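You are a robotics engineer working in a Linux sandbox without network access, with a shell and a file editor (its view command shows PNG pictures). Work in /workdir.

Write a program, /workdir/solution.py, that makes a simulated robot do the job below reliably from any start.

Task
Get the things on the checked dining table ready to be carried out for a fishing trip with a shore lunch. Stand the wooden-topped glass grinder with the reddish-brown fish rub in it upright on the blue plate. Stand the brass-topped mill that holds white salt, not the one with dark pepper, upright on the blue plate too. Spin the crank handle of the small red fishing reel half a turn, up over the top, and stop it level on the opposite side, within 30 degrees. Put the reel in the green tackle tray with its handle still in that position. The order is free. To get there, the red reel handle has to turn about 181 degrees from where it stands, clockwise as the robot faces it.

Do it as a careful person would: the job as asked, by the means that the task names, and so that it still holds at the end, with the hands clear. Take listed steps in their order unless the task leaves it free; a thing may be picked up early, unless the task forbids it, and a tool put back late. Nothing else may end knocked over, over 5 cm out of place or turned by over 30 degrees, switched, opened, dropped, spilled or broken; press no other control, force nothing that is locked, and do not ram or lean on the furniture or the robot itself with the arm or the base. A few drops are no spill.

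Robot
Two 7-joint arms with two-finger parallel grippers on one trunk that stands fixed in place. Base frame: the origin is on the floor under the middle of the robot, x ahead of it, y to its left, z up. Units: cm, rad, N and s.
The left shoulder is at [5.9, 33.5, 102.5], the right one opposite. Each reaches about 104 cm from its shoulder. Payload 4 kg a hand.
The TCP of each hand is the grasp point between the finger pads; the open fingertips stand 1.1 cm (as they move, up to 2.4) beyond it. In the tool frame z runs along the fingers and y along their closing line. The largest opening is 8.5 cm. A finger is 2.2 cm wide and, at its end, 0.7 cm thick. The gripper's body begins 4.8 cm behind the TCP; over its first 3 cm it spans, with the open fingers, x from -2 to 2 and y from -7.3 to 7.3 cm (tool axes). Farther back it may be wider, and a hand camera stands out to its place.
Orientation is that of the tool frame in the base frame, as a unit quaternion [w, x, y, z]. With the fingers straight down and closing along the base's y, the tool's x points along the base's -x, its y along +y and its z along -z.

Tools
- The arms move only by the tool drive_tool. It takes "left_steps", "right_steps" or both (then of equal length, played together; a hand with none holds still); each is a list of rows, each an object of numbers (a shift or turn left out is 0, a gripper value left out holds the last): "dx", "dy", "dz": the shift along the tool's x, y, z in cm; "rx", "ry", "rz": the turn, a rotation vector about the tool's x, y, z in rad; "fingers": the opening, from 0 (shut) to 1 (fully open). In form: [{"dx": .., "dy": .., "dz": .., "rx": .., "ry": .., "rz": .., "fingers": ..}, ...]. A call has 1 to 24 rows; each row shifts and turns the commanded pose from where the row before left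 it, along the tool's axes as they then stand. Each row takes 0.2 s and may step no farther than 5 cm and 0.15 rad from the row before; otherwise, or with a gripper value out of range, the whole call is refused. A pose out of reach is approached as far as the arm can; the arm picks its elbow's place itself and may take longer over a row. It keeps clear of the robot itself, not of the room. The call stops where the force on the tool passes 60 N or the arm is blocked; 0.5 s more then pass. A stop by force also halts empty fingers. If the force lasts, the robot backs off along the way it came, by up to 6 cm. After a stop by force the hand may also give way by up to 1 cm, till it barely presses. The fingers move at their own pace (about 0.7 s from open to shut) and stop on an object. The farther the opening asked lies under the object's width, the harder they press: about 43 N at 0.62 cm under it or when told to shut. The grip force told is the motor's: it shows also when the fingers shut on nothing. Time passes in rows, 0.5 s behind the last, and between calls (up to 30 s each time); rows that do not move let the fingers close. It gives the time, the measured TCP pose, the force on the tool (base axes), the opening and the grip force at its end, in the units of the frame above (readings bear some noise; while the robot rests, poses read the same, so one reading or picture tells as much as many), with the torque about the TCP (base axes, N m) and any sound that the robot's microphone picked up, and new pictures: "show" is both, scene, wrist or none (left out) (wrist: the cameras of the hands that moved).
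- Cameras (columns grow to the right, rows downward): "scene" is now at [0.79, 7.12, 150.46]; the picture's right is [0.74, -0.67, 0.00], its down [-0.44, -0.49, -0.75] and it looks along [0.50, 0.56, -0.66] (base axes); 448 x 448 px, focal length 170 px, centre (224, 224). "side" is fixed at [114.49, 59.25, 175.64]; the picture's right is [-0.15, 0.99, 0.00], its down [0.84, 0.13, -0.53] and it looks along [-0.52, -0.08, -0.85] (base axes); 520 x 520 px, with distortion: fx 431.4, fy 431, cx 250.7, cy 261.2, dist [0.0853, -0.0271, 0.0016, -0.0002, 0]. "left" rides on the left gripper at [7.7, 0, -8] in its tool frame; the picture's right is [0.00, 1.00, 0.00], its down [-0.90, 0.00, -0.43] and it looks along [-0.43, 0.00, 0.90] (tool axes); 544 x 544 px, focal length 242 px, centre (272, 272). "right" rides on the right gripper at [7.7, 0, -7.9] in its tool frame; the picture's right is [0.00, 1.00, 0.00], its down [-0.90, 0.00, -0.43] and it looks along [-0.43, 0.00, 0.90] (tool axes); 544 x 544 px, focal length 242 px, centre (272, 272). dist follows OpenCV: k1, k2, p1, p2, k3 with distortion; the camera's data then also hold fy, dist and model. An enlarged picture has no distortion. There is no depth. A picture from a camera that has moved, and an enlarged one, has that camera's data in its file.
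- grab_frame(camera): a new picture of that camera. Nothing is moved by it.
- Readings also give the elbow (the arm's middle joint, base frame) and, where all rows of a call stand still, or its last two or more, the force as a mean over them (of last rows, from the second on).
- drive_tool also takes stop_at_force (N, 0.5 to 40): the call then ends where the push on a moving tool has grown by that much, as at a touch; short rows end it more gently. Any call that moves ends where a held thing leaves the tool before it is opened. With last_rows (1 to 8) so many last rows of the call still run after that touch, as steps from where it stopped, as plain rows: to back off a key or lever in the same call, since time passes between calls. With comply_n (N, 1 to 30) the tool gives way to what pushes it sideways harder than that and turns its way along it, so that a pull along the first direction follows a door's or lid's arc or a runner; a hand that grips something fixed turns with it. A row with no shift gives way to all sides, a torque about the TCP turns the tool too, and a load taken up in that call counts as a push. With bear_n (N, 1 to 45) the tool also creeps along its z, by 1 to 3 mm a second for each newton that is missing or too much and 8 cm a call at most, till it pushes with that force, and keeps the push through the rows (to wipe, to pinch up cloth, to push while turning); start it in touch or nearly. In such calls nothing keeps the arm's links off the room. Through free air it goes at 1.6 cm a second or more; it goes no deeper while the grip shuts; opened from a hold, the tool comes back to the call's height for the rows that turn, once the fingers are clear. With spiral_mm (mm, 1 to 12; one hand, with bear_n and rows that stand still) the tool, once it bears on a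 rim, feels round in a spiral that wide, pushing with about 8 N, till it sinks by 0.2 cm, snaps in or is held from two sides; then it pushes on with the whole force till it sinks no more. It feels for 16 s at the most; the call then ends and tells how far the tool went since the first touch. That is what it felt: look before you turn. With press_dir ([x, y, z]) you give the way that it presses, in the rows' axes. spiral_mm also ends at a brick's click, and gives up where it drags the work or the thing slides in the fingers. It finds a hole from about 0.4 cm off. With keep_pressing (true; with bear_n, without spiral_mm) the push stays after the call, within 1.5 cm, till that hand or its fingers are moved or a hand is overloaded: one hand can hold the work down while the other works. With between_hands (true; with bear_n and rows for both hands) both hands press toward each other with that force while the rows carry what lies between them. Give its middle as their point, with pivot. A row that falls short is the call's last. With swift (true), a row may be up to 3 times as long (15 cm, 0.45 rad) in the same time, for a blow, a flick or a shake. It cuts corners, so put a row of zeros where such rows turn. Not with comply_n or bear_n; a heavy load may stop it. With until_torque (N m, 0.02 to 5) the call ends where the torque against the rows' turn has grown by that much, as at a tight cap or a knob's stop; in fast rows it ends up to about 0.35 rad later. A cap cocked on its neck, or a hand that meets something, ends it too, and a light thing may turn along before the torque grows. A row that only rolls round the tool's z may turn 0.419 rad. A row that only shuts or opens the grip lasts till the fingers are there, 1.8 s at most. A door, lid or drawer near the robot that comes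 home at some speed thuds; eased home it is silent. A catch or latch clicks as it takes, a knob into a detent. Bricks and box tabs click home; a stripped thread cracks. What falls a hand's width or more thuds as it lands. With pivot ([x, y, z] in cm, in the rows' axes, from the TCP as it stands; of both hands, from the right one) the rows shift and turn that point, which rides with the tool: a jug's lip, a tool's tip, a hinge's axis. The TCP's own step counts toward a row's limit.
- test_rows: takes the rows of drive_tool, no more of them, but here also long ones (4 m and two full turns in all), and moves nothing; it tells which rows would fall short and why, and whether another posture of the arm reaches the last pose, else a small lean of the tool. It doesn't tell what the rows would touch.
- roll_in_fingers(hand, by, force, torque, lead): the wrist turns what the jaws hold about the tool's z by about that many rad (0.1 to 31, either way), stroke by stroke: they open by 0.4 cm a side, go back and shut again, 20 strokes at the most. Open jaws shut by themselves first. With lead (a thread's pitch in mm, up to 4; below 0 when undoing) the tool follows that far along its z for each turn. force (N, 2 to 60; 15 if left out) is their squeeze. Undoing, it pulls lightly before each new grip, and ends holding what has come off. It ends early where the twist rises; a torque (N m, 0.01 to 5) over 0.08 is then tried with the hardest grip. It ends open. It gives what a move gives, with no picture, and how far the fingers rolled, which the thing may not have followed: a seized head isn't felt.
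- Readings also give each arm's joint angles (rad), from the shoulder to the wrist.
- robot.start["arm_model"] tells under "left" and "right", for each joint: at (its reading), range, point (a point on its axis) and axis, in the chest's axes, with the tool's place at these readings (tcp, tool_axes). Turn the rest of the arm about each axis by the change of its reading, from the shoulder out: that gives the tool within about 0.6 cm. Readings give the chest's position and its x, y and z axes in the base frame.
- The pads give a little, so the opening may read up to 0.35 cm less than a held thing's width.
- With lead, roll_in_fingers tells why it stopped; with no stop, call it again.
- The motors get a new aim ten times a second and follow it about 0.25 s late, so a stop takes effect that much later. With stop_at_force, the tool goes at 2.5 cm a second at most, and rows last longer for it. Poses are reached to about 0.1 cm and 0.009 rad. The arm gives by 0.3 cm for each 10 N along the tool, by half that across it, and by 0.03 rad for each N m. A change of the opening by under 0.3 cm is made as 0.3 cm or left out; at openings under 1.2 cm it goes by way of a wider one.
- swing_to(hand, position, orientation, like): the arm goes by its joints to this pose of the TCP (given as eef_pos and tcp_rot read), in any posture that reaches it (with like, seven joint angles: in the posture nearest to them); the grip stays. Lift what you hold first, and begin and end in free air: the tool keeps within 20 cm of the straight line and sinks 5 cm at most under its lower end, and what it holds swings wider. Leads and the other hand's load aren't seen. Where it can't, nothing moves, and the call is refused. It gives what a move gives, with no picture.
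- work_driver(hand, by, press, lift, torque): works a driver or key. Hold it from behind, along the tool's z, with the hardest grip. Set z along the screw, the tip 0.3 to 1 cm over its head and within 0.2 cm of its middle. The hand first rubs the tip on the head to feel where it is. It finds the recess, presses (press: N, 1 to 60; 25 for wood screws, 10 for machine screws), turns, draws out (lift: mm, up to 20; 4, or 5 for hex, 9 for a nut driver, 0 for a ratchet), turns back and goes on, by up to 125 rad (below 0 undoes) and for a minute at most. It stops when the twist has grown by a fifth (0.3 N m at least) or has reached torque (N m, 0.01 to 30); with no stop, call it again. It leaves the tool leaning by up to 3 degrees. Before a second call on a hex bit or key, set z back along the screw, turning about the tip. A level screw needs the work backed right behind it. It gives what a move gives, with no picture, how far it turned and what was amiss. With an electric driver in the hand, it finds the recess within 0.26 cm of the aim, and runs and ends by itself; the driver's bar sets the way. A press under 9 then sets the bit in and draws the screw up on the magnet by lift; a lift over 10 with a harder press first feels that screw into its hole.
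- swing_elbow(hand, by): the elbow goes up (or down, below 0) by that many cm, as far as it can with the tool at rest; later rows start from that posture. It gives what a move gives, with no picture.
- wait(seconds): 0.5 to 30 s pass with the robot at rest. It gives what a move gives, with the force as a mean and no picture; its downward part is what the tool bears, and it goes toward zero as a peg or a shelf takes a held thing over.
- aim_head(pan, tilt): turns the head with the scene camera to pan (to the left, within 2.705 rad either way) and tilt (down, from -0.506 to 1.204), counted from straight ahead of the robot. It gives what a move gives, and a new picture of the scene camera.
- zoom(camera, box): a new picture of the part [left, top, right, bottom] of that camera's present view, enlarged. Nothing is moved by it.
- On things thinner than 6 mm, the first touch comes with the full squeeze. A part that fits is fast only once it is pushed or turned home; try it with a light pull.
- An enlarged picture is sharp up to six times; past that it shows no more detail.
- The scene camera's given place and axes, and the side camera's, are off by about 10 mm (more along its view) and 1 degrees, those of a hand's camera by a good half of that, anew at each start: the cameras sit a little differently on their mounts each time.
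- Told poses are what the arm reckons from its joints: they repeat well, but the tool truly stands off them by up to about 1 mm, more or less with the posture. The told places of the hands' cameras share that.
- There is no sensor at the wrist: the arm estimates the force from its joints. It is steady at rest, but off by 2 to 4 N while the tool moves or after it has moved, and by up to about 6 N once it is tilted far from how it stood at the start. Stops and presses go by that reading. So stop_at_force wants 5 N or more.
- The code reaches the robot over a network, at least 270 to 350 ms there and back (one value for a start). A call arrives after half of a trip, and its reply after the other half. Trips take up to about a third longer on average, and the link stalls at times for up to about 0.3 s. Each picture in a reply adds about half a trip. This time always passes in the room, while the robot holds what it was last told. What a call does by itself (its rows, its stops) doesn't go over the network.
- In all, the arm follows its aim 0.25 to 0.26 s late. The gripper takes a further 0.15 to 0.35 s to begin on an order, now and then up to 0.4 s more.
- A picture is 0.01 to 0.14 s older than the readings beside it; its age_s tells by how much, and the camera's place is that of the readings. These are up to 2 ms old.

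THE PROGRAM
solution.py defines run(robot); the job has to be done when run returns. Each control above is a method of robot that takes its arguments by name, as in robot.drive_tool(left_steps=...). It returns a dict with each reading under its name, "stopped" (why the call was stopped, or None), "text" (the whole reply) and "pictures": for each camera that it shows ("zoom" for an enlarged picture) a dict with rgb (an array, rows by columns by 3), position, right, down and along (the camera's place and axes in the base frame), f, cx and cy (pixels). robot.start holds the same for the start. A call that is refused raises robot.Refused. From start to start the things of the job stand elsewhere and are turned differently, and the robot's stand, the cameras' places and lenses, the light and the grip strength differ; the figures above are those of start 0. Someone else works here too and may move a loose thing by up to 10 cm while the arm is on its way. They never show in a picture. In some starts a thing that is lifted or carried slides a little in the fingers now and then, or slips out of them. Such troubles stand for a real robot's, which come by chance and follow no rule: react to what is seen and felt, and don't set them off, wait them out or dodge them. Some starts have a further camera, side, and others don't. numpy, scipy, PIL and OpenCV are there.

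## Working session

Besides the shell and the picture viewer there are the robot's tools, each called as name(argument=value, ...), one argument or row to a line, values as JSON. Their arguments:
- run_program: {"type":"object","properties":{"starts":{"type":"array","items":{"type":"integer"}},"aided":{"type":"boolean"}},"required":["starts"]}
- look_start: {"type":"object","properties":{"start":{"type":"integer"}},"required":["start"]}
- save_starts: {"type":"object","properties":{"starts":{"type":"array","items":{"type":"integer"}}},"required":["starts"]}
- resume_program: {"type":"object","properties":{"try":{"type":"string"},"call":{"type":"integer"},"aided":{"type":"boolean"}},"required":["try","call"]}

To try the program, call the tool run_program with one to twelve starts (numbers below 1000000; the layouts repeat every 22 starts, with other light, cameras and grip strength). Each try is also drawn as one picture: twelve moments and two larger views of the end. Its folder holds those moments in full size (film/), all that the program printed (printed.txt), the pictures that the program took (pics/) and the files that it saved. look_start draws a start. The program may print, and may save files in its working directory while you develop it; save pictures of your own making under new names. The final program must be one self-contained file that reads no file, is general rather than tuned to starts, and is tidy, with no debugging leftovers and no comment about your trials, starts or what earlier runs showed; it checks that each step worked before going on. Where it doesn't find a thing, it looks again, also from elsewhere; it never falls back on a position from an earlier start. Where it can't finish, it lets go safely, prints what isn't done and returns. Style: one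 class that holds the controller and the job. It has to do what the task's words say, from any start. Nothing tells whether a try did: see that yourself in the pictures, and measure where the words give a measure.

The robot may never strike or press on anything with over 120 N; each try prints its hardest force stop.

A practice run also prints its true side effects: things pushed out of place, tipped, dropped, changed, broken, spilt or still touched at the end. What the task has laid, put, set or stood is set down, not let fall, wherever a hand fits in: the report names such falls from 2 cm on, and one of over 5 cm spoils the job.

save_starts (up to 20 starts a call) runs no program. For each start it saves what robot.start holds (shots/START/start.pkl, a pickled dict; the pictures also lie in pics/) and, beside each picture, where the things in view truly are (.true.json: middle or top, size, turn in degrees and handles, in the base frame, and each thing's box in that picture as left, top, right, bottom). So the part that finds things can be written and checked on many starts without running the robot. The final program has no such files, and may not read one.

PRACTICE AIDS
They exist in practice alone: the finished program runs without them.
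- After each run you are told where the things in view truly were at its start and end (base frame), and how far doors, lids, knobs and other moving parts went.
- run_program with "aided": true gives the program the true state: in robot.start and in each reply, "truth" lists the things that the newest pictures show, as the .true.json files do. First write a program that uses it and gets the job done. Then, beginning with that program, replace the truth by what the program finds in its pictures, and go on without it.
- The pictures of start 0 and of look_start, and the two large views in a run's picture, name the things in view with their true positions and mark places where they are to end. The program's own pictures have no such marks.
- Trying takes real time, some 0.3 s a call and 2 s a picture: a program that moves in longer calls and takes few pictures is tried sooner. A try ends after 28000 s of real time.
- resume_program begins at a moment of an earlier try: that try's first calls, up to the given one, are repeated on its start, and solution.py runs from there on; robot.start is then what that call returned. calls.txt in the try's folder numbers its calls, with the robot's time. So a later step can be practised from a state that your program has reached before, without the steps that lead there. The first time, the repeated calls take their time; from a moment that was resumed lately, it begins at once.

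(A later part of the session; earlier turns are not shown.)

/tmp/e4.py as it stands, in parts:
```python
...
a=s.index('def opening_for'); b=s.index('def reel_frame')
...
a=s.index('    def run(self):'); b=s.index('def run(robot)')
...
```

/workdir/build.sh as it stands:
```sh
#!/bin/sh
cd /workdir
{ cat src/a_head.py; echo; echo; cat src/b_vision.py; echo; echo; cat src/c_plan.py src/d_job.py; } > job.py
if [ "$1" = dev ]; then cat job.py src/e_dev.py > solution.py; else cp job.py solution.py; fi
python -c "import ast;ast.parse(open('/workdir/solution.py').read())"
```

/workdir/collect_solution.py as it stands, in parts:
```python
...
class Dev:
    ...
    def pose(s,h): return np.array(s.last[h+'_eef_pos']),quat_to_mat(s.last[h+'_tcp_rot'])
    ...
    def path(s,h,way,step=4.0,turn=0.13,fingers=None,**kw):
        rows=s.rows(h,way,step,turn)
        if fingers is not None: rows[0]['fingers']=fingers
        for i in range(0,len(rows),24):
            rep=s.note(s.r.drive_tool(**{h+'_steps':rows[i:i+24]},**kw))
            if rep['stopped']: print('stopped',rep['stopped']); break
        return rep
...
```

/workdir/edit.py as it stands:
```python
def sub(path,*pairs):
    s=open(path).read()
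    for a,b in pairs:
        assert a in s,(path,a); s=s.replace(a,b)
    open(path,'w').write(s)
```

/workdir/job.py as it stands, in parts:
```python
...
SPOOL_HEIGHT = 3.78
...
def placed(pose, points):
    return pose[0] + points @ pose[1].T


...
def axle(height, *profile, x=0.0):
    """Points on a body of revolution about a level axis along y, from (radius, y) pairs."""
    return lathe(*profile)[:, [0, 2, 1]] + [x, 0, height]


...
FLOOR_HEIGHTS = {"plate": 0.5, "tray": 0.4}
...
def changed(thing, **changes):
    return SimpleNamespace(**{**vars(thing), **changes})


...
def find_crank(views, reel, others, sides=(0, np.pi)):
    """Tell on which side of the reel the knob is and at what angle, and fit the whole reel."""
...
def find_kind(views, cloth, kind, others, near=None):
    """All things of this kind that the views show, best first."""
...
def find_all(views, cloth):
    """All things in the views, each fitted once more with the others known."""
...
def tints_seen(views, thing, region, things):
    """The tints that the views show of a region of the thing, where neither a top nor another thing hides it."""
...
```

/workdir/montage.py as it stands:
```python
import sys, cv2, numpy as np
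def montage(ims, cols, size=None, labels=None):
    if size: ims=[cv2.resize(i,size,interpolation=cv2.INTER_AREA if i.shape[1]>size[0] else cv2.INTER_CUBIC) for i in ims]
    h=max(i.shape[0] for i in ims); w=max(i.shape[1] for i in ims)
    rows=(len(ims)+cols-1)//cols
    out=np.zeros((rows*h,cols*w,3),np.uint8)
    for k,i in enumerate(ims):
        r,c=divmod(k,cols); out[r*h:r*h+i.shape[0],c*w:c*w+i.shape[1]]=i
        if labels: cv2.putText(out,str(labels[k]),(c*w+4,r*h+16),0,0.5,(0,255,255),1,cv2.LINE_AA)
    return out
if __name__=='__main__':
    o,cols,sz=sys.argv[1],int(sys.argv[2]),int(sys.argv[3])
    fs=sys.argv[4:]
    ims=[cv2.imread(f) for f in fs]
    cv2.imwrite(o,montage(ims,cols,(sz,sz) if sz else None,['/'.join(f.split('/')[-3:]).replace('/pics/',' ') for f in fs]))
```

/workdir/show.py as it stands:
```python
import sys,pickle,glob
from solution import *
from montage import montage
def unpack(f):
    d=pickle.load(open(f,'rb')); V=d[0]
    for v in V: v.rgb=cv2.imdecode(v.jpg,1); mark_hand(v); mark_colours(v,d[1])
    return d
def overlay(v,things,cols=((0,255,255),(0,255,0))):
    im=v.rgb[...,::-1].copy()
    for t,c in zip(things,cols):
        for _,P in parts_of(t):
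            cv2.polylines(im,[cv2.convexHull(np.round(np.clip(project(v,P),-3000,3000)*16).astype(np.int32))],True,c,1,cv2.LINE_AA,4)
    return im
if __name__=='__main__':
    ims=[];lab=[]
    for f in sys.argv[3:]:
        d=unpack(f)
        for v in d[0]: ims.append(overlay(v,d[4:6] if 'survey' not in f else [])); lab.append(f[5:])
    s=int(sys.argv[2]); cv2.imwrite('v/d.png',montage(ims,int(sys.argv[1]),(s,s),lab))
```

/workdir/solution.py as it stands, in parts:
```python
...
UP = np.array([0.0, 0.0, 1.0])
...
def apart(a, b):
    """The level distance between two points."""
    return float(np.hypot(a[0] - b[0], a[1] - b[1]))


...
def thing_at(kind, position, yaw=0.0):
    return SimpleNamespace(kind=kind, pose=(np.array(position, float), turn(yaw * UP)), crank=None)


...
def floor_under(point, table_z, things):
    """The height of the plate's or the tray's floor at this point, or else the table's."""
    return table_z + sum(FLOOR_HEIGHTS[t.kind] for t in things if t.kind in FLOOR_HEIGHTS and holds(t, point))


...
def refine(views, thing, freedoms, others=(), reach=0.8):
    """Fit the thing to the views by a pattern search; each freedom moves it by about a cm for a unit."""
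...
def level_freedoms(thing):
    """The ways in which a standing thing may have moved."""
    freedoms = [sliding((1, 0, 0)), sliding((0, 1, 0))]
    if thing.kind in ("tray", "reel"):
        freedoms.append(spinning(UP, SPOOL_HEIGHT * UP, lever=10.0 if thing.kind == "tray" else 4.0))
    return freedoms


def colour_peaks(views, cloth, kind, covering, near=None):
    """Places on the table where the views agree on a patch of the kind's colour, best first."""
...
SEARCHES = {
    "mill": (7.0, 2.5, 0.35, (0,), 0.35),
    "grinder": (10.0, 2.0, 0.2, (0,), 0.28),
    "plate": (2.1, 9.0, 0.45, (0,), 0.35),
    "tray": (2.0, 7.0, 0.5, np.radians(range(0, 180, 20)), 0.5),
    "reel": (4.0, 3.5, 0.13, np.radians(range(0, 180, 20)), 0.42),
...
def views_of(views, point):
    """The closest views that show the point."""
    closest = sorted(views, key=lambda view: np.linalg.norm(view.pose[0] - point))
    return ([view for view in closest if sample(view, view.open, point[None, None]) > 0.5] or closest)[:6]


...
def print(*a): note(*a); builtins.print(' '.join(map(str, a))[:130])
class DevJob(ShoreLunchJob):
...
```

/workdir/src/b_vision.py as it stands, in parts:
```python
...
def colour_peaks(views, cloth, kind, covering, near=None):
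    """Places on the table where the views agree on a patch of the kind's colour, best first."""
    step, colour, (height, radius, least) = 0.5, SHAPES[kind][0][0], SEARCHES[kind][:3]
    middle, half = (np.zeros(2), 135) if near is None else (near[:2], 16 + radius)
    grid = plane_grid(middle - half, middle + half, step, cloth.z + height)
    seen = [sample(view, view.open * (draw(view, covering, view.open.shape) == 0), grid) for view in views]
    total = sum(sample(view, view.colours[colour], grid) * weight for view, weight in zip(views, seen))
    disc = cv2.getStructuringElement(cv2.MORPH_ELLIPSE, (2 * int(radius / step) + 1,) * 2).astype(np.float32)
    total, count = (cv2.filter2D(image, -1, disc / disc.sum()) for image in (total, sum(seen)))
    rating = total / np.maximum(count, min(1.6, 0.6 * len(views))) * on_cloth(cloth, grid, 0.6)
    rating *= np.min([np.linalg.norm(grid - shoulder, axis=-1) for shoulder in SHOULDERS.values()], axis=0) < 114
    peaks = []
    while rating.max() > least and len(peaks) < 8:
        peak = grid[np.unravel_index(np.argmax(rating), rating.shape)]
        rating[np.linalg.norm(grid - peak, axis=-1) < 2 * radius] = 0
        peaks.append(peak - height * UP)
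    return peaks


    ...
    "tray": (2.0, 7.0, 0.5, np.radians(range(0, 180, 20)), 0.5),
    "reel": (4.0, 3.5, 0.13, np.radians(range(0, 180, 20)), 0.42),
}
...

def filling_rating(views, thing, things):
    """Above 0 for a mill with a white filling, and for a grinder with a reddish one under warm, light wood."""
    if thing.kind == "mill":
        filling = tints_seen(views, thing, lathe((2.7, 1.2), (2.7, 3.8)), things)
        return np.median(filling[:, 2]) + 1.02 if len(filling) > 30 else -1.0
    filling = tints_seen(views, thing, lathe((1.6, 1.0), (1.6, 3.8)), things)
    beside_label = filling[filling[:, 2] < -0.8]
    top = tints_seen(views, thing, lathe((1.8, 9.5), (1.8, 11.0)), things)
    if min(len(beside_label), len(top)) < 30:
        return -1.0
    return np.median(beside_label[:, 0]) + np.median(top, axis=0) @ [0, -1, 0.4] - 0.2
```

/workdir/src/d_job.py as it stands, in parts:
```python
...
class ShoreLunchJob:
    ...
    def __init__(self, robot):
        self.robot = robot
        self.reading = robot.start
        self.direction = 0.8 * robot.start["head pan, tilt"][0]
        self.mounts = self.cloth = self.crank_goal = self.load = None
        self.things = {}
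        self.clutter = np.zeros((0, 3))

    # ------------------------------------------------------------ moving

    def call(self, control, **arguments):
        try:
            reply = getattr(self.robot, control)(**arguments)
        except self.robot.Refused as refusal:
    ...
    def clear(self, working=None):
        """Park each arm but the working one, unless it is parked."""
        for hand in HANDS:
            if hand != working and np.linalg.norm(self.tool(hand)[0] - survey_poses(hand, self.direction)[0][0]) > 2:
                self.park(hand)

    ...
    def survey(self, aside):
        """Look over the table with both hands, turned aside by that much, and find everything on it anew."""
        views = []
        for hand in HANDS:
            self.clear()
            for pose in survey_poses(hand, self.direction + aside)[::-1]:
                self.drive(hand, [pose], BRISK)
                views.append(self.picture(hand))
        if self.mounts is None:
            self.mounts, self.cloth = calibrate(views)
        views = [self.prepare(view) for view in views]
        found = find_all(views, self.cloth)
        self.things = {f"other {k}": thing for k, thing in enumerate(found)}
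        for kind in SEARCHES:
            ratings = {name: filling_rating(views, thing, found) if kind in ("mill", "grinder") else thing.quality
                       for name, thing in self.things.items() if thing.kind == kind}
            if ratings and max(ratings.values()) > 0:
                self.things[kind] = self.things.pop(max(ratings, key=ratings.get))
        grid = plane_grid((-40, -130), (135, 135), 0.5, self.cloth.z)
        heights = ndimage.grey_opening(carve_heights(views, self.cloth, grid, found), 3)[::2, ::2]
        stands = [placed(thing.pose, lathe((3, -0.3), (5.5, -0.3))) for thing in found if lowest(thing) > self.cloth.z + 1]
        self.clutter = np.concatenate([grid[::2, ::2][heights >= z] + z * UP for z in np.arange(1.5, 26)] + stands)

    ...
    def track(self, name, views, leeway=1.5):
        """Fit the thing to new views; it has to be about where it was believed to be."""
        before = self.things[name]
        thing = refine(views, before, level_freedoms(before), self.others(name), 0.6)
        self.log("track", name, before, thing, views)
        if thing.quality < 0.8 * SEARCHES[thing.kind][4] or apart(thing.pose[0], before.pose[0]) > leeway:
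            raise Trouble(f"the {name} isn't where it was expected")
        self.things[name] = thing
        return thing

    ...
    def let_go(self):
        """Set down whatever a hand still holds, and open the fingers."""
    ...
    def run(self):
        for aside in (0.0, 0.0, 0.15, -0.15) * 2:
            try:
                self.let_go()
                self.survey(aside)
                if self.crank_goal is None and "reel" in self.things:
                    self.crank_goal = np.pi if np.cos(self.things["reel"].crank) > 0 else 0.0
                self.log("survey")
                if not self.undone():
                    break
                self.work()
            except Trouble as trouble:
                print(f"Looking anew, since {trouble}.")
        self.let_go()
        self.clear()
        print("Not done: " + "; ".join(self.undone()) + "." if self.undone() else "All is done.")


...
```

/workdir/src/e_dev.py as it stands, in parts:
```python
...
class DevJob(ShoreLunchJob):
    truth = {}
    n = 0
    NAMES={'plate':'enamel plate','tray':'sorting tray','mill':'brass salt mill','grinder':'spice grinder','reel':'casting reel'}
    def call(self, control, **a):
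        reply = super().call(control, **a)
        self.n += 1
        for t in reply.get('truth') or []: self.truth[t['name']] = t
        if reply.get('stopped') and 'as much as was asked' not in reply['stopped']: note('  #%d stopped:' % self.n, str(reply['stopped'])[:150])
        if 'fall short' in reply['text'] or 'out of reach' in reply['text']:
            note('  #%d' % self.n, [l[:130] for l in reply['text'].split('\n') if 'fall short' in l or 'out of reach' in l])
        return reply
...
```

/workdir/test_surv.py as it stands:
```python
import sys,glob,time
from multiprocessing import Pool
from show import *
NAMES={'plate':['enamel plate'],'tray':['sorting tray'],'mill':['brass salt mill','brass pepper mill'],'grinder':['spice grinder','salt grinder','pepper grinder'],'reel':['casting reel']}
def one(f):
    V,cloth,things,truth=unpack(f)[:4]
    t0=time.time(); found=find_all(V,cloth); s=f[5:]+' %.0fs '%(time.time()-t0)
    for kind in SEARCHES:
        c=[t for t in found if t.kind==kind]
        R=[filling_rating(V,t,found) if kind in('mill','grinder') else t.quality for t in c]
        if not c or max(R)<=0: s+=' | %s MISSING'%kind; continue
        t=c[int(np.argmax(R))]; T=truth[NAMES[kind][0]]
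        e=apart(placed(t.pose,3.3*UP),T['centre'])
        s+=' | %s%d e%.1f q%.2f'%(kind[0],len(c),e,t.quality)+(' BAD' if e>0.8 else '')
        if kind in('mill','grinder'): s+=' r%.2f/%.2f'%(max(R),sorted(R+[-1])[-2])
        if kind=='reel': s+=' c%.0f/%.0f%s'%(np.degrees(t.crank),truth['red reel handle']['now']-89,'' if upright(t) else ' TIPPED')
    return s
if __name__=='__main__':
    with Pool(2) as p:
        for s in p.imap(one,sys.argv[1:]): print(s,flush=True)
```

View /workdir/v/d.png

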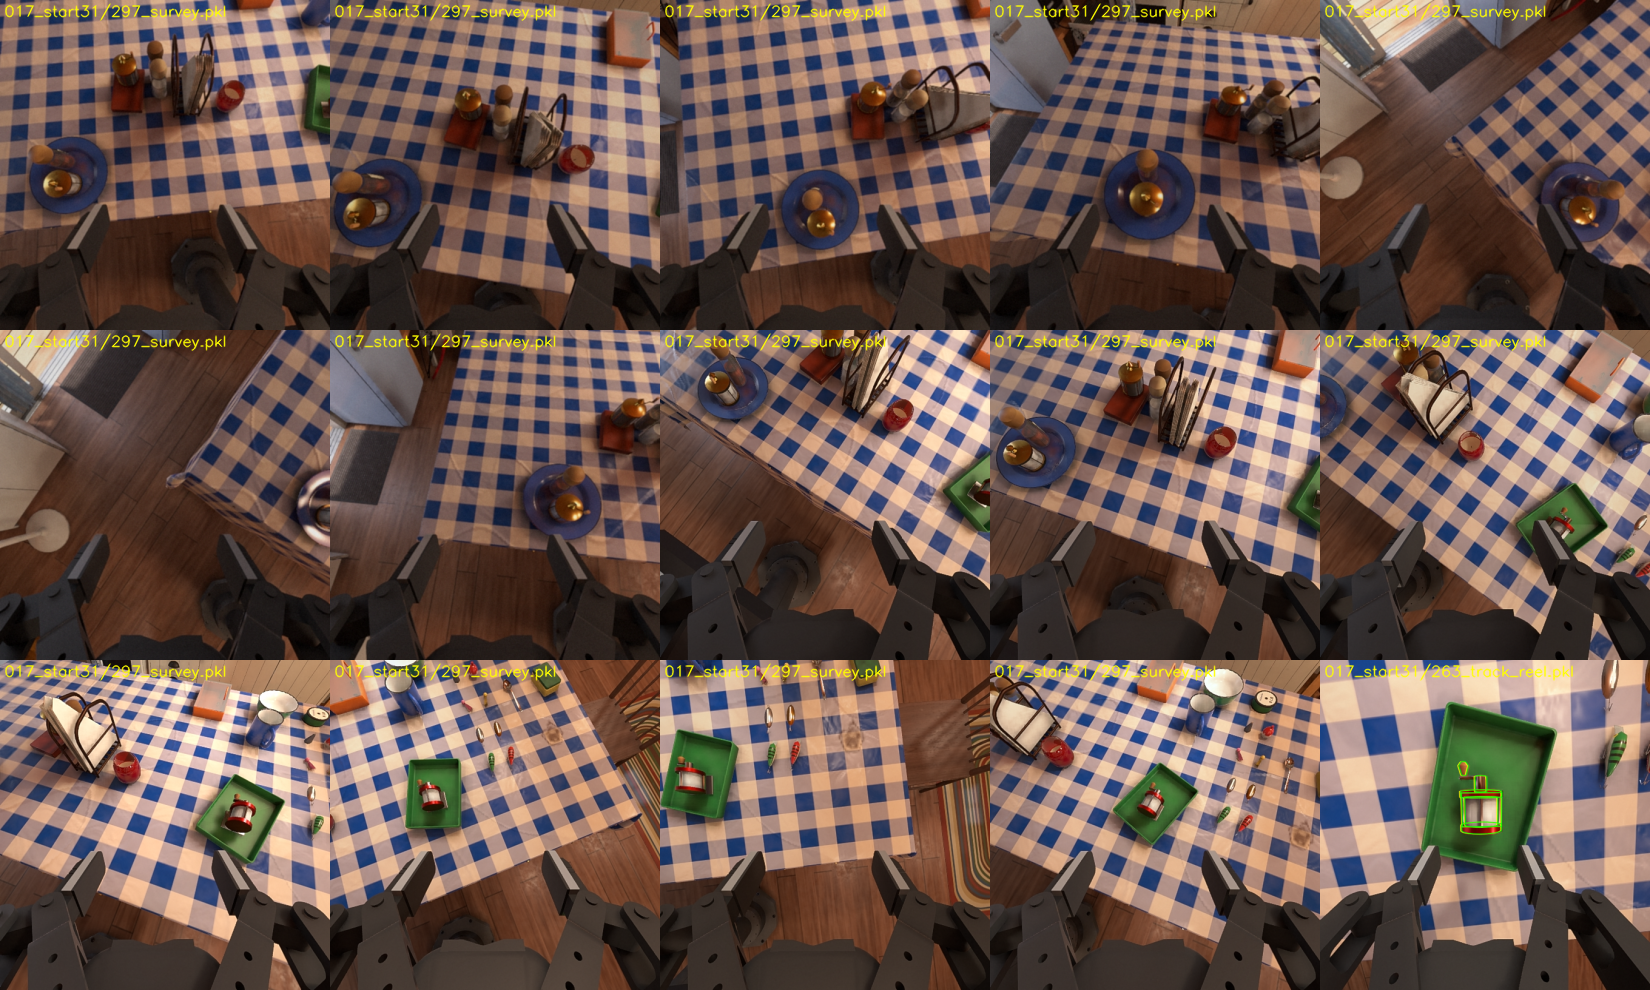

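```bash
cd /workdir && cat > dbg4.py <<'EOF'
import sys
from show import *
import solution
from multiprocessing import Pool
NAMES=DevJob.NAMES
def one(a):
    f,kind=a.split(':')
    V,cloth,things,truth=unpack(f)[:4]
    T=truth[NAMES[kind]]; p=np.r_[T['centre'][:2],cloth.z]
    orig=SEARCHES[kind]; height=orig[0]
    oth=[o for o in things.values() if o.kind!=kind]
    def val(least,near):
        SEARCHES[kind]=orig[:2]+(least,)+orig[3:]
        r=[apart(q,p) for q in colour_peaks(V,cloth,kind,[],near)]
        SEARCHES[kind]=orig
        return r
    lv=max([l for l in np.arange(0.02,0.5,0.02) if any(d<4 for d in val(l,p))],default=0)
    ch=views_of(V,p+height*UP)
    t=thing_at(kind,p+(floor_under(p,0,oth))*UP,np.radians(T['yaw']))
    return '%s %s %s peak %.2f dists %s'%(f[5:],kind,np.round(p),lv,np.round(val(orig[2],None)))+' q alone %.2f'%refine(ch,t,level_freedoms(t),[],0.5).quality+' q others %.2f'%refine(ch,t,level_freedoms(t),oth,0.5).quality
if __name__=='__main__':
    with Pool(2) as P:
        for s in P.imap(one,sys.argv[1:]): print(s,flush=True)
EOF
python dbg4.py runs/017_start31/297_survey.pkl:reel runs/017_start31/329_survey.pkl:reel runs/017_start31/359_survey.pkl:reel runs/017_start31/387_survey.pkl:reel $(for d in runs/017_start{15,16,17,19,20,21,22,23,26,35,40}; do echo $(ls $d/*survey.pkl | tail -1):reel; done)
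```

```text
Traceback (most recent call last):
  File "/workdir/dbg4.py", line 23, in <module>
    for s in P.imap(one,sys.argv[1:]): print(s,flush=True)
                                       ~~~~~^^^^^^^^^^^^^^
TypeError: print() got an unexpected keyword argument 'flush'
```

```bash
cd /workdir && sed -i 's/^from montage import montage/from montage import montage\nfrom builtins import print/' show.py && python dbg4.py runs/017_start31/297_survey.pkl:reel runs/017_start31/329_survey.pkl:reel runs/017_start31/359_survey.pkl:reel runs/017_start31/387_survey.pkl:reel $(for d in runs/017_start{15,16,17,19,20,21,22,23,26,35,40}; do echo $(ls $d/*survey.pkl | tail -1):reel; done)
```

```text
017_start31/297_survey.pkl reel [ 82. -35.  76.] peak 0.24 dists [35. 66.  1. 28. 72. 60.] q alone 0.41 q others 0.41
017_start31/329_survey.pkl reel [ 82. -35.  76.] peak 0.20 dists [66. 35.  1. 60. 28. 70.] q alone 0.40 q others 0.40
017_start31/359_survey.pkl reel [ 82. -35.  76.] peak 0.22 dists [35. 66.  1. 28. 72. 61. 59.] q alone 0.39 q others 0.39
017_start31/387_survey.pkl reel [ 82. -35.  76.] peak 0.22 dists [35. 66.  1. 28. 72. 61. 59.] q alone 0.39 q others 0.39
017_start15/342_survey.pkl reel [ 63. -45.  76.] peak 0.20 dists [42. 68.  0. 61. 70. 43. 31. 75.] q alone 0.64 q others 0.64
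017_start16/381_survey.pkl reel [ 86. -51.  76.] peak 0.22 dists [34. 65.  0. 60. 69. 31.] q alone 0.49 q others 0.49
017_start17/211_survey.pkl reel [ 90. -35.  76.] peak 0.22 dists [33. 64.  1. 59. 43. 69. 60.] q alone 0.46 q others 0.46
017_start19/273_survey.pkl reel [ 66. -51.  76.] peak 0.22 dists [51. 80.  0. 73. 50. 26. 83.] q alone 0.55 q others 0.55
017_start20/239_survey.pkl reel [ 64. -53.  76.] peak 0.22 dists [46. 74.  0. 67. 76. 70. 27. 46.] q alone 0.54 q others 0.54
017_start21/238_survey.pkl reel [ 74. -31.  76.] peak 0.20 dists [32. 61.  1. 54. 64. 58. 33.] q alone 0.50 q others 0.50
017_start22/218_survey.pkl reel [90. 36. 76.] peak 0.38 dists [37. 68.  0. 63. 42. 74. 32.] q alone 0.59 q others 0.59
017_start23/280_survey.pkl reel [ 75. -29.  76.] peak 0.20 dists [29. 58.  1. 40. 51.] q alone 0.49 q others 0.49
017_start26/256_survey.pkl reel [82. 63. 76.] peak 0.36 dists [21. 52.  1. 25. 19. 48. 57. 57.] q alone 0.57 q others 0.57
017_start35/253_survey.pkl reel [ 69. -24.  76.] peak 0.22 dists [35. 62.  2. 56. 65. 51. 36. 58.] q alone 0.56 q others 0.56
017_start40/261_survey.pkl reel [ 88. -42.  76.] peak 0.20 dists [44. 75.  0. 69. 26.] q alone 0.48 q others 0.48
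```

```bash
cd /workdir && cat > dbg8.py <<'EOF'
import sys
from show import *
from multiprocessing import Pool
def one(f):
    V,cloth,things,truth=unpack(f)[:4]
    T=truth['casting reel']; p=np.r_[T['centre'][:2],cloth.z]
    SEARCHES['reel']=SEARCHES['reel'][:4]+(0.05,)
    oth=[o for o in things.values() if o.kind!='reel']
    c=find_kind(V,cloth,'reel',oth)
    tr=[t for t in c if apart(placed(t.pose,3.3*UP),p)<2]; fa=[t for t in c if apart(placed(t.pose,3.3*UP),p)>=2]
    def more(t):
        ch=views_of(V,placed(t.pose,4*UP))
        s=tints_seen(ch,changed(t,kind='reel'),axle(SPOOL_HEIGHT,(2.3,-1.2),(2.3,1.2)),[])
        k=find_crank(ch,t,oth)
        return 'q%.2f k%.2f'%(t.quality,k.knob_quality)
    return '%s tray %d TRUE %s FALSE %s'%(f[5:],floor_under(p,0,oth)>0,[more(t) for t in tr],[more(t) for t in fa[:2]])
if __name__=='__main__':
    with Pool(2) as P:
        for s in P.imap(one,sys.argv[1:]): print(s,flush=True)
EOF
time python dbg8.py $(for d in runs/017_start{15,16,17,19,20,21,22,23,26,35,40,31}; do ls $d/*survey.pkl | sed -n '1p;$p'; done)
```

```text
017_start15/032_survey.pkl tray 0 TRUE ['q0.65 k0.59'] FALSE ['q0.41 k0.02', 'q0.14 k0.27']
017_start15/342_survey.pkl tray 1 TRUE ['q0.64 k0.73'] FALSE ['q0.38 k0.01', 'q0.18 k0.03']
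017_start16/032_survey.pkl tray 0 TRUE ['q0.70 k0.61'] FALSE ['q0.38 k0.09', 'q0.16 k0.24']
017_start16/381_survey.pkl tray 1 TRUE ['q0.48 k0.57'] FALSE ['q0.39 k0.00', 'q0.38 k0.07']
017_start17/032_survey.pkl tray 0 TRUE ['q0.67 k0.60'] FALSE ['q0.38 k0.09', 'q0.11 k0.16']
017_start17/211_survey.pkl tray 1 TRUE ['q0.51 k0.62'] FALSE ['q0.38 k0.11', 'q0.17 k0.17']
017_start19/032_survey.pkl tray 0 TRUE ['q0.65 k0.44'] FALSE ['q0.37 k0.04', 'q0.15 k0.17']
017_start19/273_survey.pkl tray 1 TRUE ['q0.56 k0.66'] FALSE ['q0.38 k0.05', 'q0.15 k0.17']
017_start20/032_survey.pkl tray 0 TRUE ['q0.71 k0.45'] FALSE ['q0.39 k0.03', 'q0.18 k0.20']
017_start20/239_survey.pkl tray 1 TRUE ['q0.54 k0.71'] FALSE ['q0.38 k0.02', 'q0.21 k0.01']
017_start21/032_survey.pkl tray 0 TRUE ['q0.70 k0.57'] FALSE ['q0.39 k0.07', 'q0.18 k0.15']
017_start21/238_survey.pkl tray 1 TRUE ['q0.49 k0.63'] FALSE ['q0.39 k0.06', 'q0.15 k0.16']
017_start22/032_survey.pkl tray 0 TRUE ['q0.71 k0.58'] FALSE ['q0.31 k0.04', 'q0.15 k0.08']
017_start22/218_survey.pkl tray 1 TRUE ['q0.59 k0.57'] FALSE ['q0.30 k0.03', 'q0.14 k0.14']
017_start23/032_survey.pkl tray 0 TRUE ['q0.64 k0.59'] FALSE ['q0.41 k0.00', 'q0.32 k0.20']
017_start23/280_survey.pkl tray 1 TRUE ['q0.45 k0.69'] FALSE ['q0.38 k0.03', 'q0.15 k0.05']
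017_start26/032_survey.pkl tray 0 TRUE ['q0.74 k0.52', 'q0.37 k0.48'] FALSE ['q0.34 k0.05', 'q0.10 k0.23']
017_start26/256_survey.pkl tray 1 TRUE ['q0.46 k0.46'] FALSE ['q0.36 k0.07', 'q0.24 k0.07']
017_start35/032_survey.pkl tray 0 TRUE ['q0.75 k0.56'] FALSE ['q0.38 k0.04', 'q0.15 k0.20']
017_start35/253_survey.pkl tray 1 TRUE ['q0.56 k0.70'] FALSE ['q0.38 k0.05', 'q0.19 k0.01']
017_start40/032_survey.pkl tray 0 TRUE ['q0.71 k0.58'] FALSE ['q0.38 k0.09', 'q0.16 k0.19']
017_start40/261_survey.pkl tray 1 TRUE ['q0.47 k0.63'] FALSE ['q0.39 k0.02', 'q0.08 k0.02']
017_start31/032_survey.pkl tray 0 TRUE ['q0.70 k0.47'] FALSE ['q0.35 k0.06', 'q0.17 k0.30']
017_start31/449_survey.pkl tray 1 TRUE ['q0.41 k0.61'] FALSE ['q0.41 k-0.00', 'q0.16 k0.04']
real	2m19.625s
user	4m16.133s
sys	0m4.523s
```

```bash
cd /workdir && for k in grinder mill reel; do echo $k; cat runs/01[3-7]_start*/log.txt | grep "track $k" | sed -E 's/.* q (-?[0-9.]+).*/\1/' | sort -n | head -24 | tr '\n' ' '; echo; done
cat > /tmp/e.py <<'EOF'
import sys; sys.path.insert(0,'/workdir')
from edit import sub
sub('/workdir/src/b_vision.py',
('"reel": (4.0, 3.5, 0.13, np.radians(range(0, 180, 20)), 0.42),','"reel": (4.0, 3.5, 0.11, np.radians(range(0, 180, 20)), 0.25),'),
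('''def filling_rating(views, thing, things):
    """Above 0 for a mill with a white filling, and for a grinder with a reddish one under warm, light wood."""
    if thing.kind == "mill":''','''def likeness(views, thing, things):
    """Above 0 for what the task names: a red reel with its knob, a mill with a white filling,
    a grinder with a reddish filling under warm, light wood."""
    if thing.kind in FLOOR_HEIGHTS:
        return thing.quality
    if thing.kind == "reel":
        return thing.quality + thing.knob_quality - 0.65
    if thing.kind == "mill":'''),
('while rating.max() > least and len(peaks) < 8:','while rating.max() > least and len(peaks) < 10:'),
)
sub('/workdir/src/d_job.py',
('''        self.things = {f"other {k}": thing for k, thing in enumerate(found)}
        for kind in SEARCHES:
            ratings = {name: filling_rating(views, thing, found) if kind in ("mill", "grinder") else thing.quality
                       for name, thing in self.things.items() if thing.kind == kind}
            if ratings and max(ratings.values()) > 0:
                self.things[kind] = self.things.pop(max(ratings, key=ratings.get))
''','''        self.things = {}
        for k, thing in enumerate(sorted(found, key=lambda thing: -likeness(views, thing, found))):
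            if thing.kind not in self.things and likeness(views, thing, found) > 0:
                self.things[thing.kind] = thing
            elif thing.kind in ("mill", "grinder"):
                self.things[f"other {k}"] = thing
        found = list(self.things.values())
'''),
('if thing.quality < 0.8 * SEARCHES[thing.kind][4] or','if thing.quality < 0.3 or'),
)
EOF
python /tmp/e.py && ./build.sh dev && sed -i "s/R=\[filling_rating(V,t,found) if kind in('mill','grinder') else t.quality for t in c\]/R=[likeness(V,t,found) for t in c]/; s/if kind in('mill','grinder'): s+=' r/if kind in('mill','grinder','reel'): s+=' r/" test_surv.py && time python test_surv.py $(ls runs/017_start*/*survey.pkl runs/016*/*survey.pkl | grep -v "start31/[34]") | cut -c1-220
```

```text
grinder
0.70 0.72 0.73 0.73 0.74 0.74 0.75 0.76 0.76 0.76 0.76 0.77 0.77 0.77 0.77 0.78 0.78 0.78 0.78 0.78 0.78 0.79 0.79 0.79 
mill
0.41 0.48 0.49 0.49 0.50 0.51 0.52 0.53 0.53 0.53 0.53 0.54 0.54 0.55 0.55 0.58 0.59 0.59 0.60 0.60 0.61 0.61 0.61 0.62 
reel
-0.00 0.00 0.03 0.16 0.16 0.51 0.57 0.58 0.60 0.61 0.64 0.64 0.65 0.65 0.65 0.66 0.66 0.66 0.66 0.66 0.66 0.67 0.67 0.67 
016_start6/034_survey.pkl 19s  | m2 e0.0 q0.79 r0.50/-0.37 | g2 e0.1 q0.79 r0.17/-0.11 | p1 e0.1 q0.59 | t1 e0.2 q0.91 | r2 e0.2 q0.63 r0.57/-0.22 c213/206 TIPPED
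016_start6/080_survey.pkl 20s  | m2 e0.0 q0.79 r0.50/-0.39 | g2 e0.2 q0.79 r0.16/-0.10 | p1 e0.1 q0.59 | t1 e0.1 q0.91 | r2 e0.1 q0.69 r0.66/-0.29 c205/204 TIPPED
016_start6/192_survey.pkl 19s  | m2 e0.0 q0.80 r0.53/-0.54 | g3 e0.1 q0.81 r0.18/-0.10 | p1 e0.1 q0.64 | t1 e0.2 q0.92 | r2 e0.1 q0.71 r0.51/-0.29 c226/231
016_start6/339_survey.pkl 18s  | m2 e0.0 q0.79 r0.40/-0.55 | g2 e0.1 q0.76 r0.12/-0.14 | p1 e0.2 q0.62 | t1 e0.2 q0.86 | r2 e0.2 q0.45 r0.47/-0.32 c186/193
017_start15/032_survey.pkl 17s  | m2 e0.3 q0.66 r0.35/-0.17 | g2 e0.1 q0.79 r0.15/-0.07 | p1 e0.1 q0.66 | t1 e0.1 q0.93 | r2 e0.0 q0.64 r0.59/-0.29 c0/-0
017_start15/249_survey.pkl 20s  | m2 e0.1 q0.81 r0.38/-0.47 | g2 e0.1 q0.77 r0.18/-0.08 | p1 e0.1 q0.63 | t1 e0.1 q0.93 | r2 e0.1 q0.73 r0.61/-0.23 c229/232
017_start15/342_survey.pkl 19s  | m2 e0.1 q0.78 r0.44/-0.54 | g3 e0.1 q0.79 r0.16/-0.11 | p1 e0.1 q0.59 | t1 e0.0 q0.89 | r2 e0.1 q0.64 r0.73/-0.34 c189/193
017_start16/032_survey.pkl 16s  | m2 e0.2 q0.69 r0.30/-0.18 | g2 e0.3 q0.77 r0.21/-0.11 | p1 e0.0 q0.65 | t1 e0.3 q0.90 | r2 e0.0 q0.71 r0.67/-0.27 c-4/-0
017_start16/213_survey.pkl 16s  | m2 e0.2 q0.81 r0.30/-0.46 | g2 e0.3 q0.78 r0.22/-0.14 | p1 e0.1 q0.61 | t1 e0.2 q0.90 | r2 e0.1 q0.70 r0.45/-0.25 c224/224
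017_start16/288_survey.pkl 21s  | m2 e0.1 q0.77 r0.46/-0.45 | g2 e0.3 q0.79 r0.24/-0.11 | p1 e0.2 q0.60 | t1 e0.3 q0.89 | r3 e0.1 q0.69 r0.46/-0.19 c233/234
017_start16/381_survey.pkl 20s  | m2 e0.1 q0.79 r0.54/-0.51 | g3 e0.2 q0.79 r0.20/-0.11 | p1 e0.1 q0.63 | t1 e0.2 q0.86 | r3 e0.2 q0.48 r0.41/-0.21 c189/186
017_start17/032_survey.pkl 18s  | m2 e0.4 q0.65 r0.31/-0.08 | g2 e0.2 q0.78 r0.22/-0.15 | p1 e0.2 q0.62 | t1 e0.0 q0.91 | r2 e0.1 q0.66 r0.61/-0.25 c-5/-0
017_start17/211_survey.pkl 21s  | m2 e0.2 q0.78 r0.46/-0.40 | g3 e0.1 q0.77 r0.16/-0.16 | p1 e0.2 q0.57 | t1 e0.2 q0.86 | r2 e0.2 q0.46 r0.42/-0.23 c168/176
017_start19/032_survey.pkl 20s  | m2 e0.2 q0.67 r0.28/-0.36 | g3 e0.1 q0.77 r0.19/-0.14 | p1 e0.1 q0.57 | t1 e0.1 q0.93 | r2 e0.1 q0.71 r0.51/-0.29 c-2/-0
017_start19/163_survey.pkl 22s  | m2 e0.1 q0.77 r0.36/-0.51 | g3 e0.1 q0.78 r0.12/-0.15 | p1 e0.1 q0.54 | t1 e0.1 q0.93 | r2 e0.1 q0.75 r0.59/-0.30 c1/-8
017_start19/273_survey.pkl 17s  | m2 e0.1 q0.77 r0.38/-0.42 | g2 e0.0 q0.80 r0.11/-0.13 | p1 e0.1 q0.56 | t1 e0.2 q0.89 | r2 e0.2 q0.53 r0.55/-0.30 c185/184
017_start20/032_survey.pkl 18s  | m2 e0.2 q0.67 r0.33/-0.18 | g2 e0.3 q0.78 r0.21/-0.11 | p1 e0.2 q0.67 | t1 e0.1 q0.95 | r2 e0.1 q0.70 r0.50/-0.31 c-8/-0
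017_start20/239_survey.pkl 21s  | m2 e0.1 q0.80 r0.23/-0.33 | g2 e0.2 q0.80 r0.14/-0.12 | p1 e0.2 q0.66 | t1 e0.1 q0.91 | r2 e0.1 q0.53 r0.59/-0.32 c184/186
017_start21/032_survey.pkl 15s  | m2 e0.4 q0.64 r0.34/-0.14 | g2 e0.0 q0.80 r0.18/-0.12 | p1 e0.1 q0.67 | t1 e0.2 q0.91 | r2 e0.1 q0.70 r0.62/-0.26 c4/-0
017_start21/238_survey.pkl 20s  | m2 e0.1 q0.79 r0.28/-0.43 | g2 e0.1 q0.78 r0.11/-0.14 | p1 e0.1 q0.64 | t1 e0.1 q0.88 | r2 e0.0 q0.49 r0.48/-0.28 c188/189
017_start22/032_survey.pkl 19s  | m2 e0.1 q0.59 r0.33/-0.33 | g3 e0.1 q0.73 r0.27/-0.14 | p1 e0.1 q0.68 | t1 e0.2 q0.91 | r2 e0.1 q0.72 r0.65/-0.30 c6/-0
017_start22/218_survey.pkl 20s  | m2 e0.0 q0.83 r0.29/-0.46 | g3 e0.2 q0.79 r0.21/-0.16 | p1 e0.1 q0.68 | t1 e0.1 q0.88 | r2 e0.1 q0.59 r0.53/-0.39 c173/183
017_start23/032_survey.pkl 17s  | m2 e0.2 q0.63 r0.34/-0.22 | g3 e0.2 q0.69 r0.18/-0.13 | p1 e0.1 q0.64 | t1 e0.1 q0.92 | r3 e0.1 q0.62 r0.56/-0.20 c-6/-0
017_start23/171_survey.pkl 20s  | m2 e0.1 q0.76 r0.52/-0.41 | g3 e0.1 q0.76 r0.17/-0.14 | p1 e0.0 q0.61 | t1 e0.1 q0.92 | r2 e0.0 q0.68 r0.58/-0.20 c-18/-20
017_start23/280_survey.pkl 21s  | m2 e0.1 q0.76 r0.45/-0.45 | g3 e0.1 q0.75 r0.16/-0.14 | p1 e0.1 q0.60 | t1 e0.1 q0.89 | r2 e0.1 q0.48 r0.52/-0.32 c179/183
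017_start26/032_survey.pkl 19s  | m2 e0.1 q0.60 r0.33/-0.35 | g3 e0.1 q0.81 r0.15/-0.15 | p1 e0.3 q0.54 | t1 e0.2 q0.92 | r3 e0.1 q0.68 r0.56/-0.28 c-4/-0
017_start26/191_survey.pkl 19s  | m2 e0.1 q0.73 r0.35/-0.51 | g3 e0.1 q0.79 r0.08/-0.16 | p1 e0.2 q0.47 | t1 e0.3 q0.91 | r2 e0.1 q0.77 r0.54/-0.33 c195/195
017_start26/256_survey.pkl 19s  | m2 e0.1 q0.76 r0.34/-0.44 | g4 e0.1 q0.81 r0.14/-0.01 | p1 e0.0 q0.48 | t1 e0.2 q0.88 | r2 e0.0 q0.57 r0.37/-0.24 c191/197
017_start31/032_survey.pkl 16s  | m2 e0.3 q0.60 r0.31/-0.22 | g3 e0.1 q0.76 r0.18/-0.13 | p1 e0.1 q0.60 | t1 e0.0 q0.92 | r3 e0.0 q0.70 r0.52/-0.10 c-6/-0
017_start31/148_survey.pkl 16s  | m2 e0.2 q0.79 r0.51/-0.51 | g3 e0.2 q0.77 r0.22/-0.16 | p1 e0.1 q0.60 | t1 e0.1 q0.92 | r2 e0.1 q0.72 r0.58/-0.25 c-16/-12
017_start31/297_survey.pkl 15s  | m2 e0.1 q0.79 r0.52/-0.46 | g3 e0.2 q0.75 r0.20/-0.13 | p1 e0.1 q0.63 | t1 e0.0 q0.90 | r2 e0.1 q0.40 r0.42/-0.25 c187/187
017_start35/032_survey.pkl 18s  | m2 e0.1 q0.67 r0.34/-0.10 | g2 e0.0 q0.77 r0.22/-0.13 | p1 e0.1 q0.63 | t1 e0.1 q0.93 | r2 e0.1 q0.75 r0.66/-0.23 c-6/-0
017_start35/253_survey.pkl 18s  | m2 e0.0 q0.81 r0.70/-0.37 | g2 e0.1 q0.77 r0.19/-0.16 | p1 e0.1 q0.61 | t1 e0.1 q0.89 | r2 e0.1 q0.55 r0.61/-0.31 c184/189
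017_start40/032_survey.pkl 16s  | m2 e0.4 q0.65 r0.37/-0.28 | g3 e0.2 q0.77 r0.14/-0.17 | p1 e0.1 q0.53 | t1 e0.2 q0.91 | r2 e0.1 q0.71 r0.64/-0.18 c-1/-0
017_start40/192_survey.pkl 17s  | m2 e0.1 q0.79 r0.56/-0.43 | g3 e0.0 q0.77 r0.13/-0.18 | p1 e0.0 q0.57 | t1 e0.2 q0.89 | r2 e0.1 q0.69 r0.61/-0.20 c190/192
017_start40/261_survey.pkl 16s  | m2 e0.1 q0.80 r0.57/-0.26 | g2 e0.1 q0.74 r0.18/-0.15 | p1 e0.2 q0.58 | t1 e0.1 q0.87 | r2 e0.1 q0.47 r0.45/-0.31 c188/193
real	6m3.293s
user	11m10.344s
sys	0m20.027s
```

```bash
cd /workdir && cat > /tmp/e.py <<'EOF'
import sys; sys.path.insert(0,'/workdir')
from edit import sub
sub('/workdir/src/d_job.py',
('''        self.let_go()
        self.clear()
        print("Not done''','''        try:
            self.let_go()
            self.clear()
        except Trouble as trouble:
            print(f"The arms stay where they are, since {trouble}.")
        print("Not done'''),
)
EOF
python /tmp/e.py && ./build.sh dev && cat > dbg9.py <<'EOF'
import sys
from show import *
V,cloth,things,truth=unpack(sys.argv[1])[:4]
found=find_all(V,cloth)
for t in found: print(t.kind,np.round(t.pose[0],1),'%.2f %.2f'%(t.quality,likeness(V,t,found)))
for n,T in truth.items():
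    if 'centre' in T: print(n,T['centre'])
EOF
python dbg9.py runs/017_start26/256_survey.pkl
```

```text
mill [ 51.3 105.5  77.8] 0.71 -0.44
mill [29.4 81.2 76.4] 0.76 0.34
grinder [33.5 87.1 76.4] 0.81 0.14
grinder [58.6 99.5 75.9] 0.63 -0.14
grinder [55.2 95.2 75.9] 0.43 -0.22
grinder [119.7 -27.2  75.9] 0.29 -0.01
plate [31.8 83.3 75.9] 0.48 0.48
tray [82.3 63.2 75.9] 0.88 0.88
reel [82.5 63.1 76.3] 0.57 0.37
reel [65.5 76.2 75.9] 0.36 -0.24
spice grinder [33.4, 87.1, 82.3]
enamel plate [31.8, 83.3, 77.1]
brass salt mill [29.4, 81.1, 81.2]
red reel handle [80.8, 67.3, 80.1]
casting reel [82.5, 63.1, 79.7]
sorting tray [82.3, 63.0, 77.5]
salt grinder [54.8, 95.4, 81.8]
brass pepper mill [51.4, 105.5, 82.7]
pack of napkins [61.3, 87.6, 87.4]
mill stand [48.5, 103.4, 77.0]
pepper grinder [58.6, 99.6, 81.8]
napkin holder [59.3, 88.2, 84.5]
candle glass [65.4, 76.0, 79.6]
enamel mug [117.3, 55.6, 80.1]
fly box lid [115.4, 82.6, 79.7]
fly box [115.3, 82.7, 77.7]
streamer fly [109.2, 80.1, 76.9]
```

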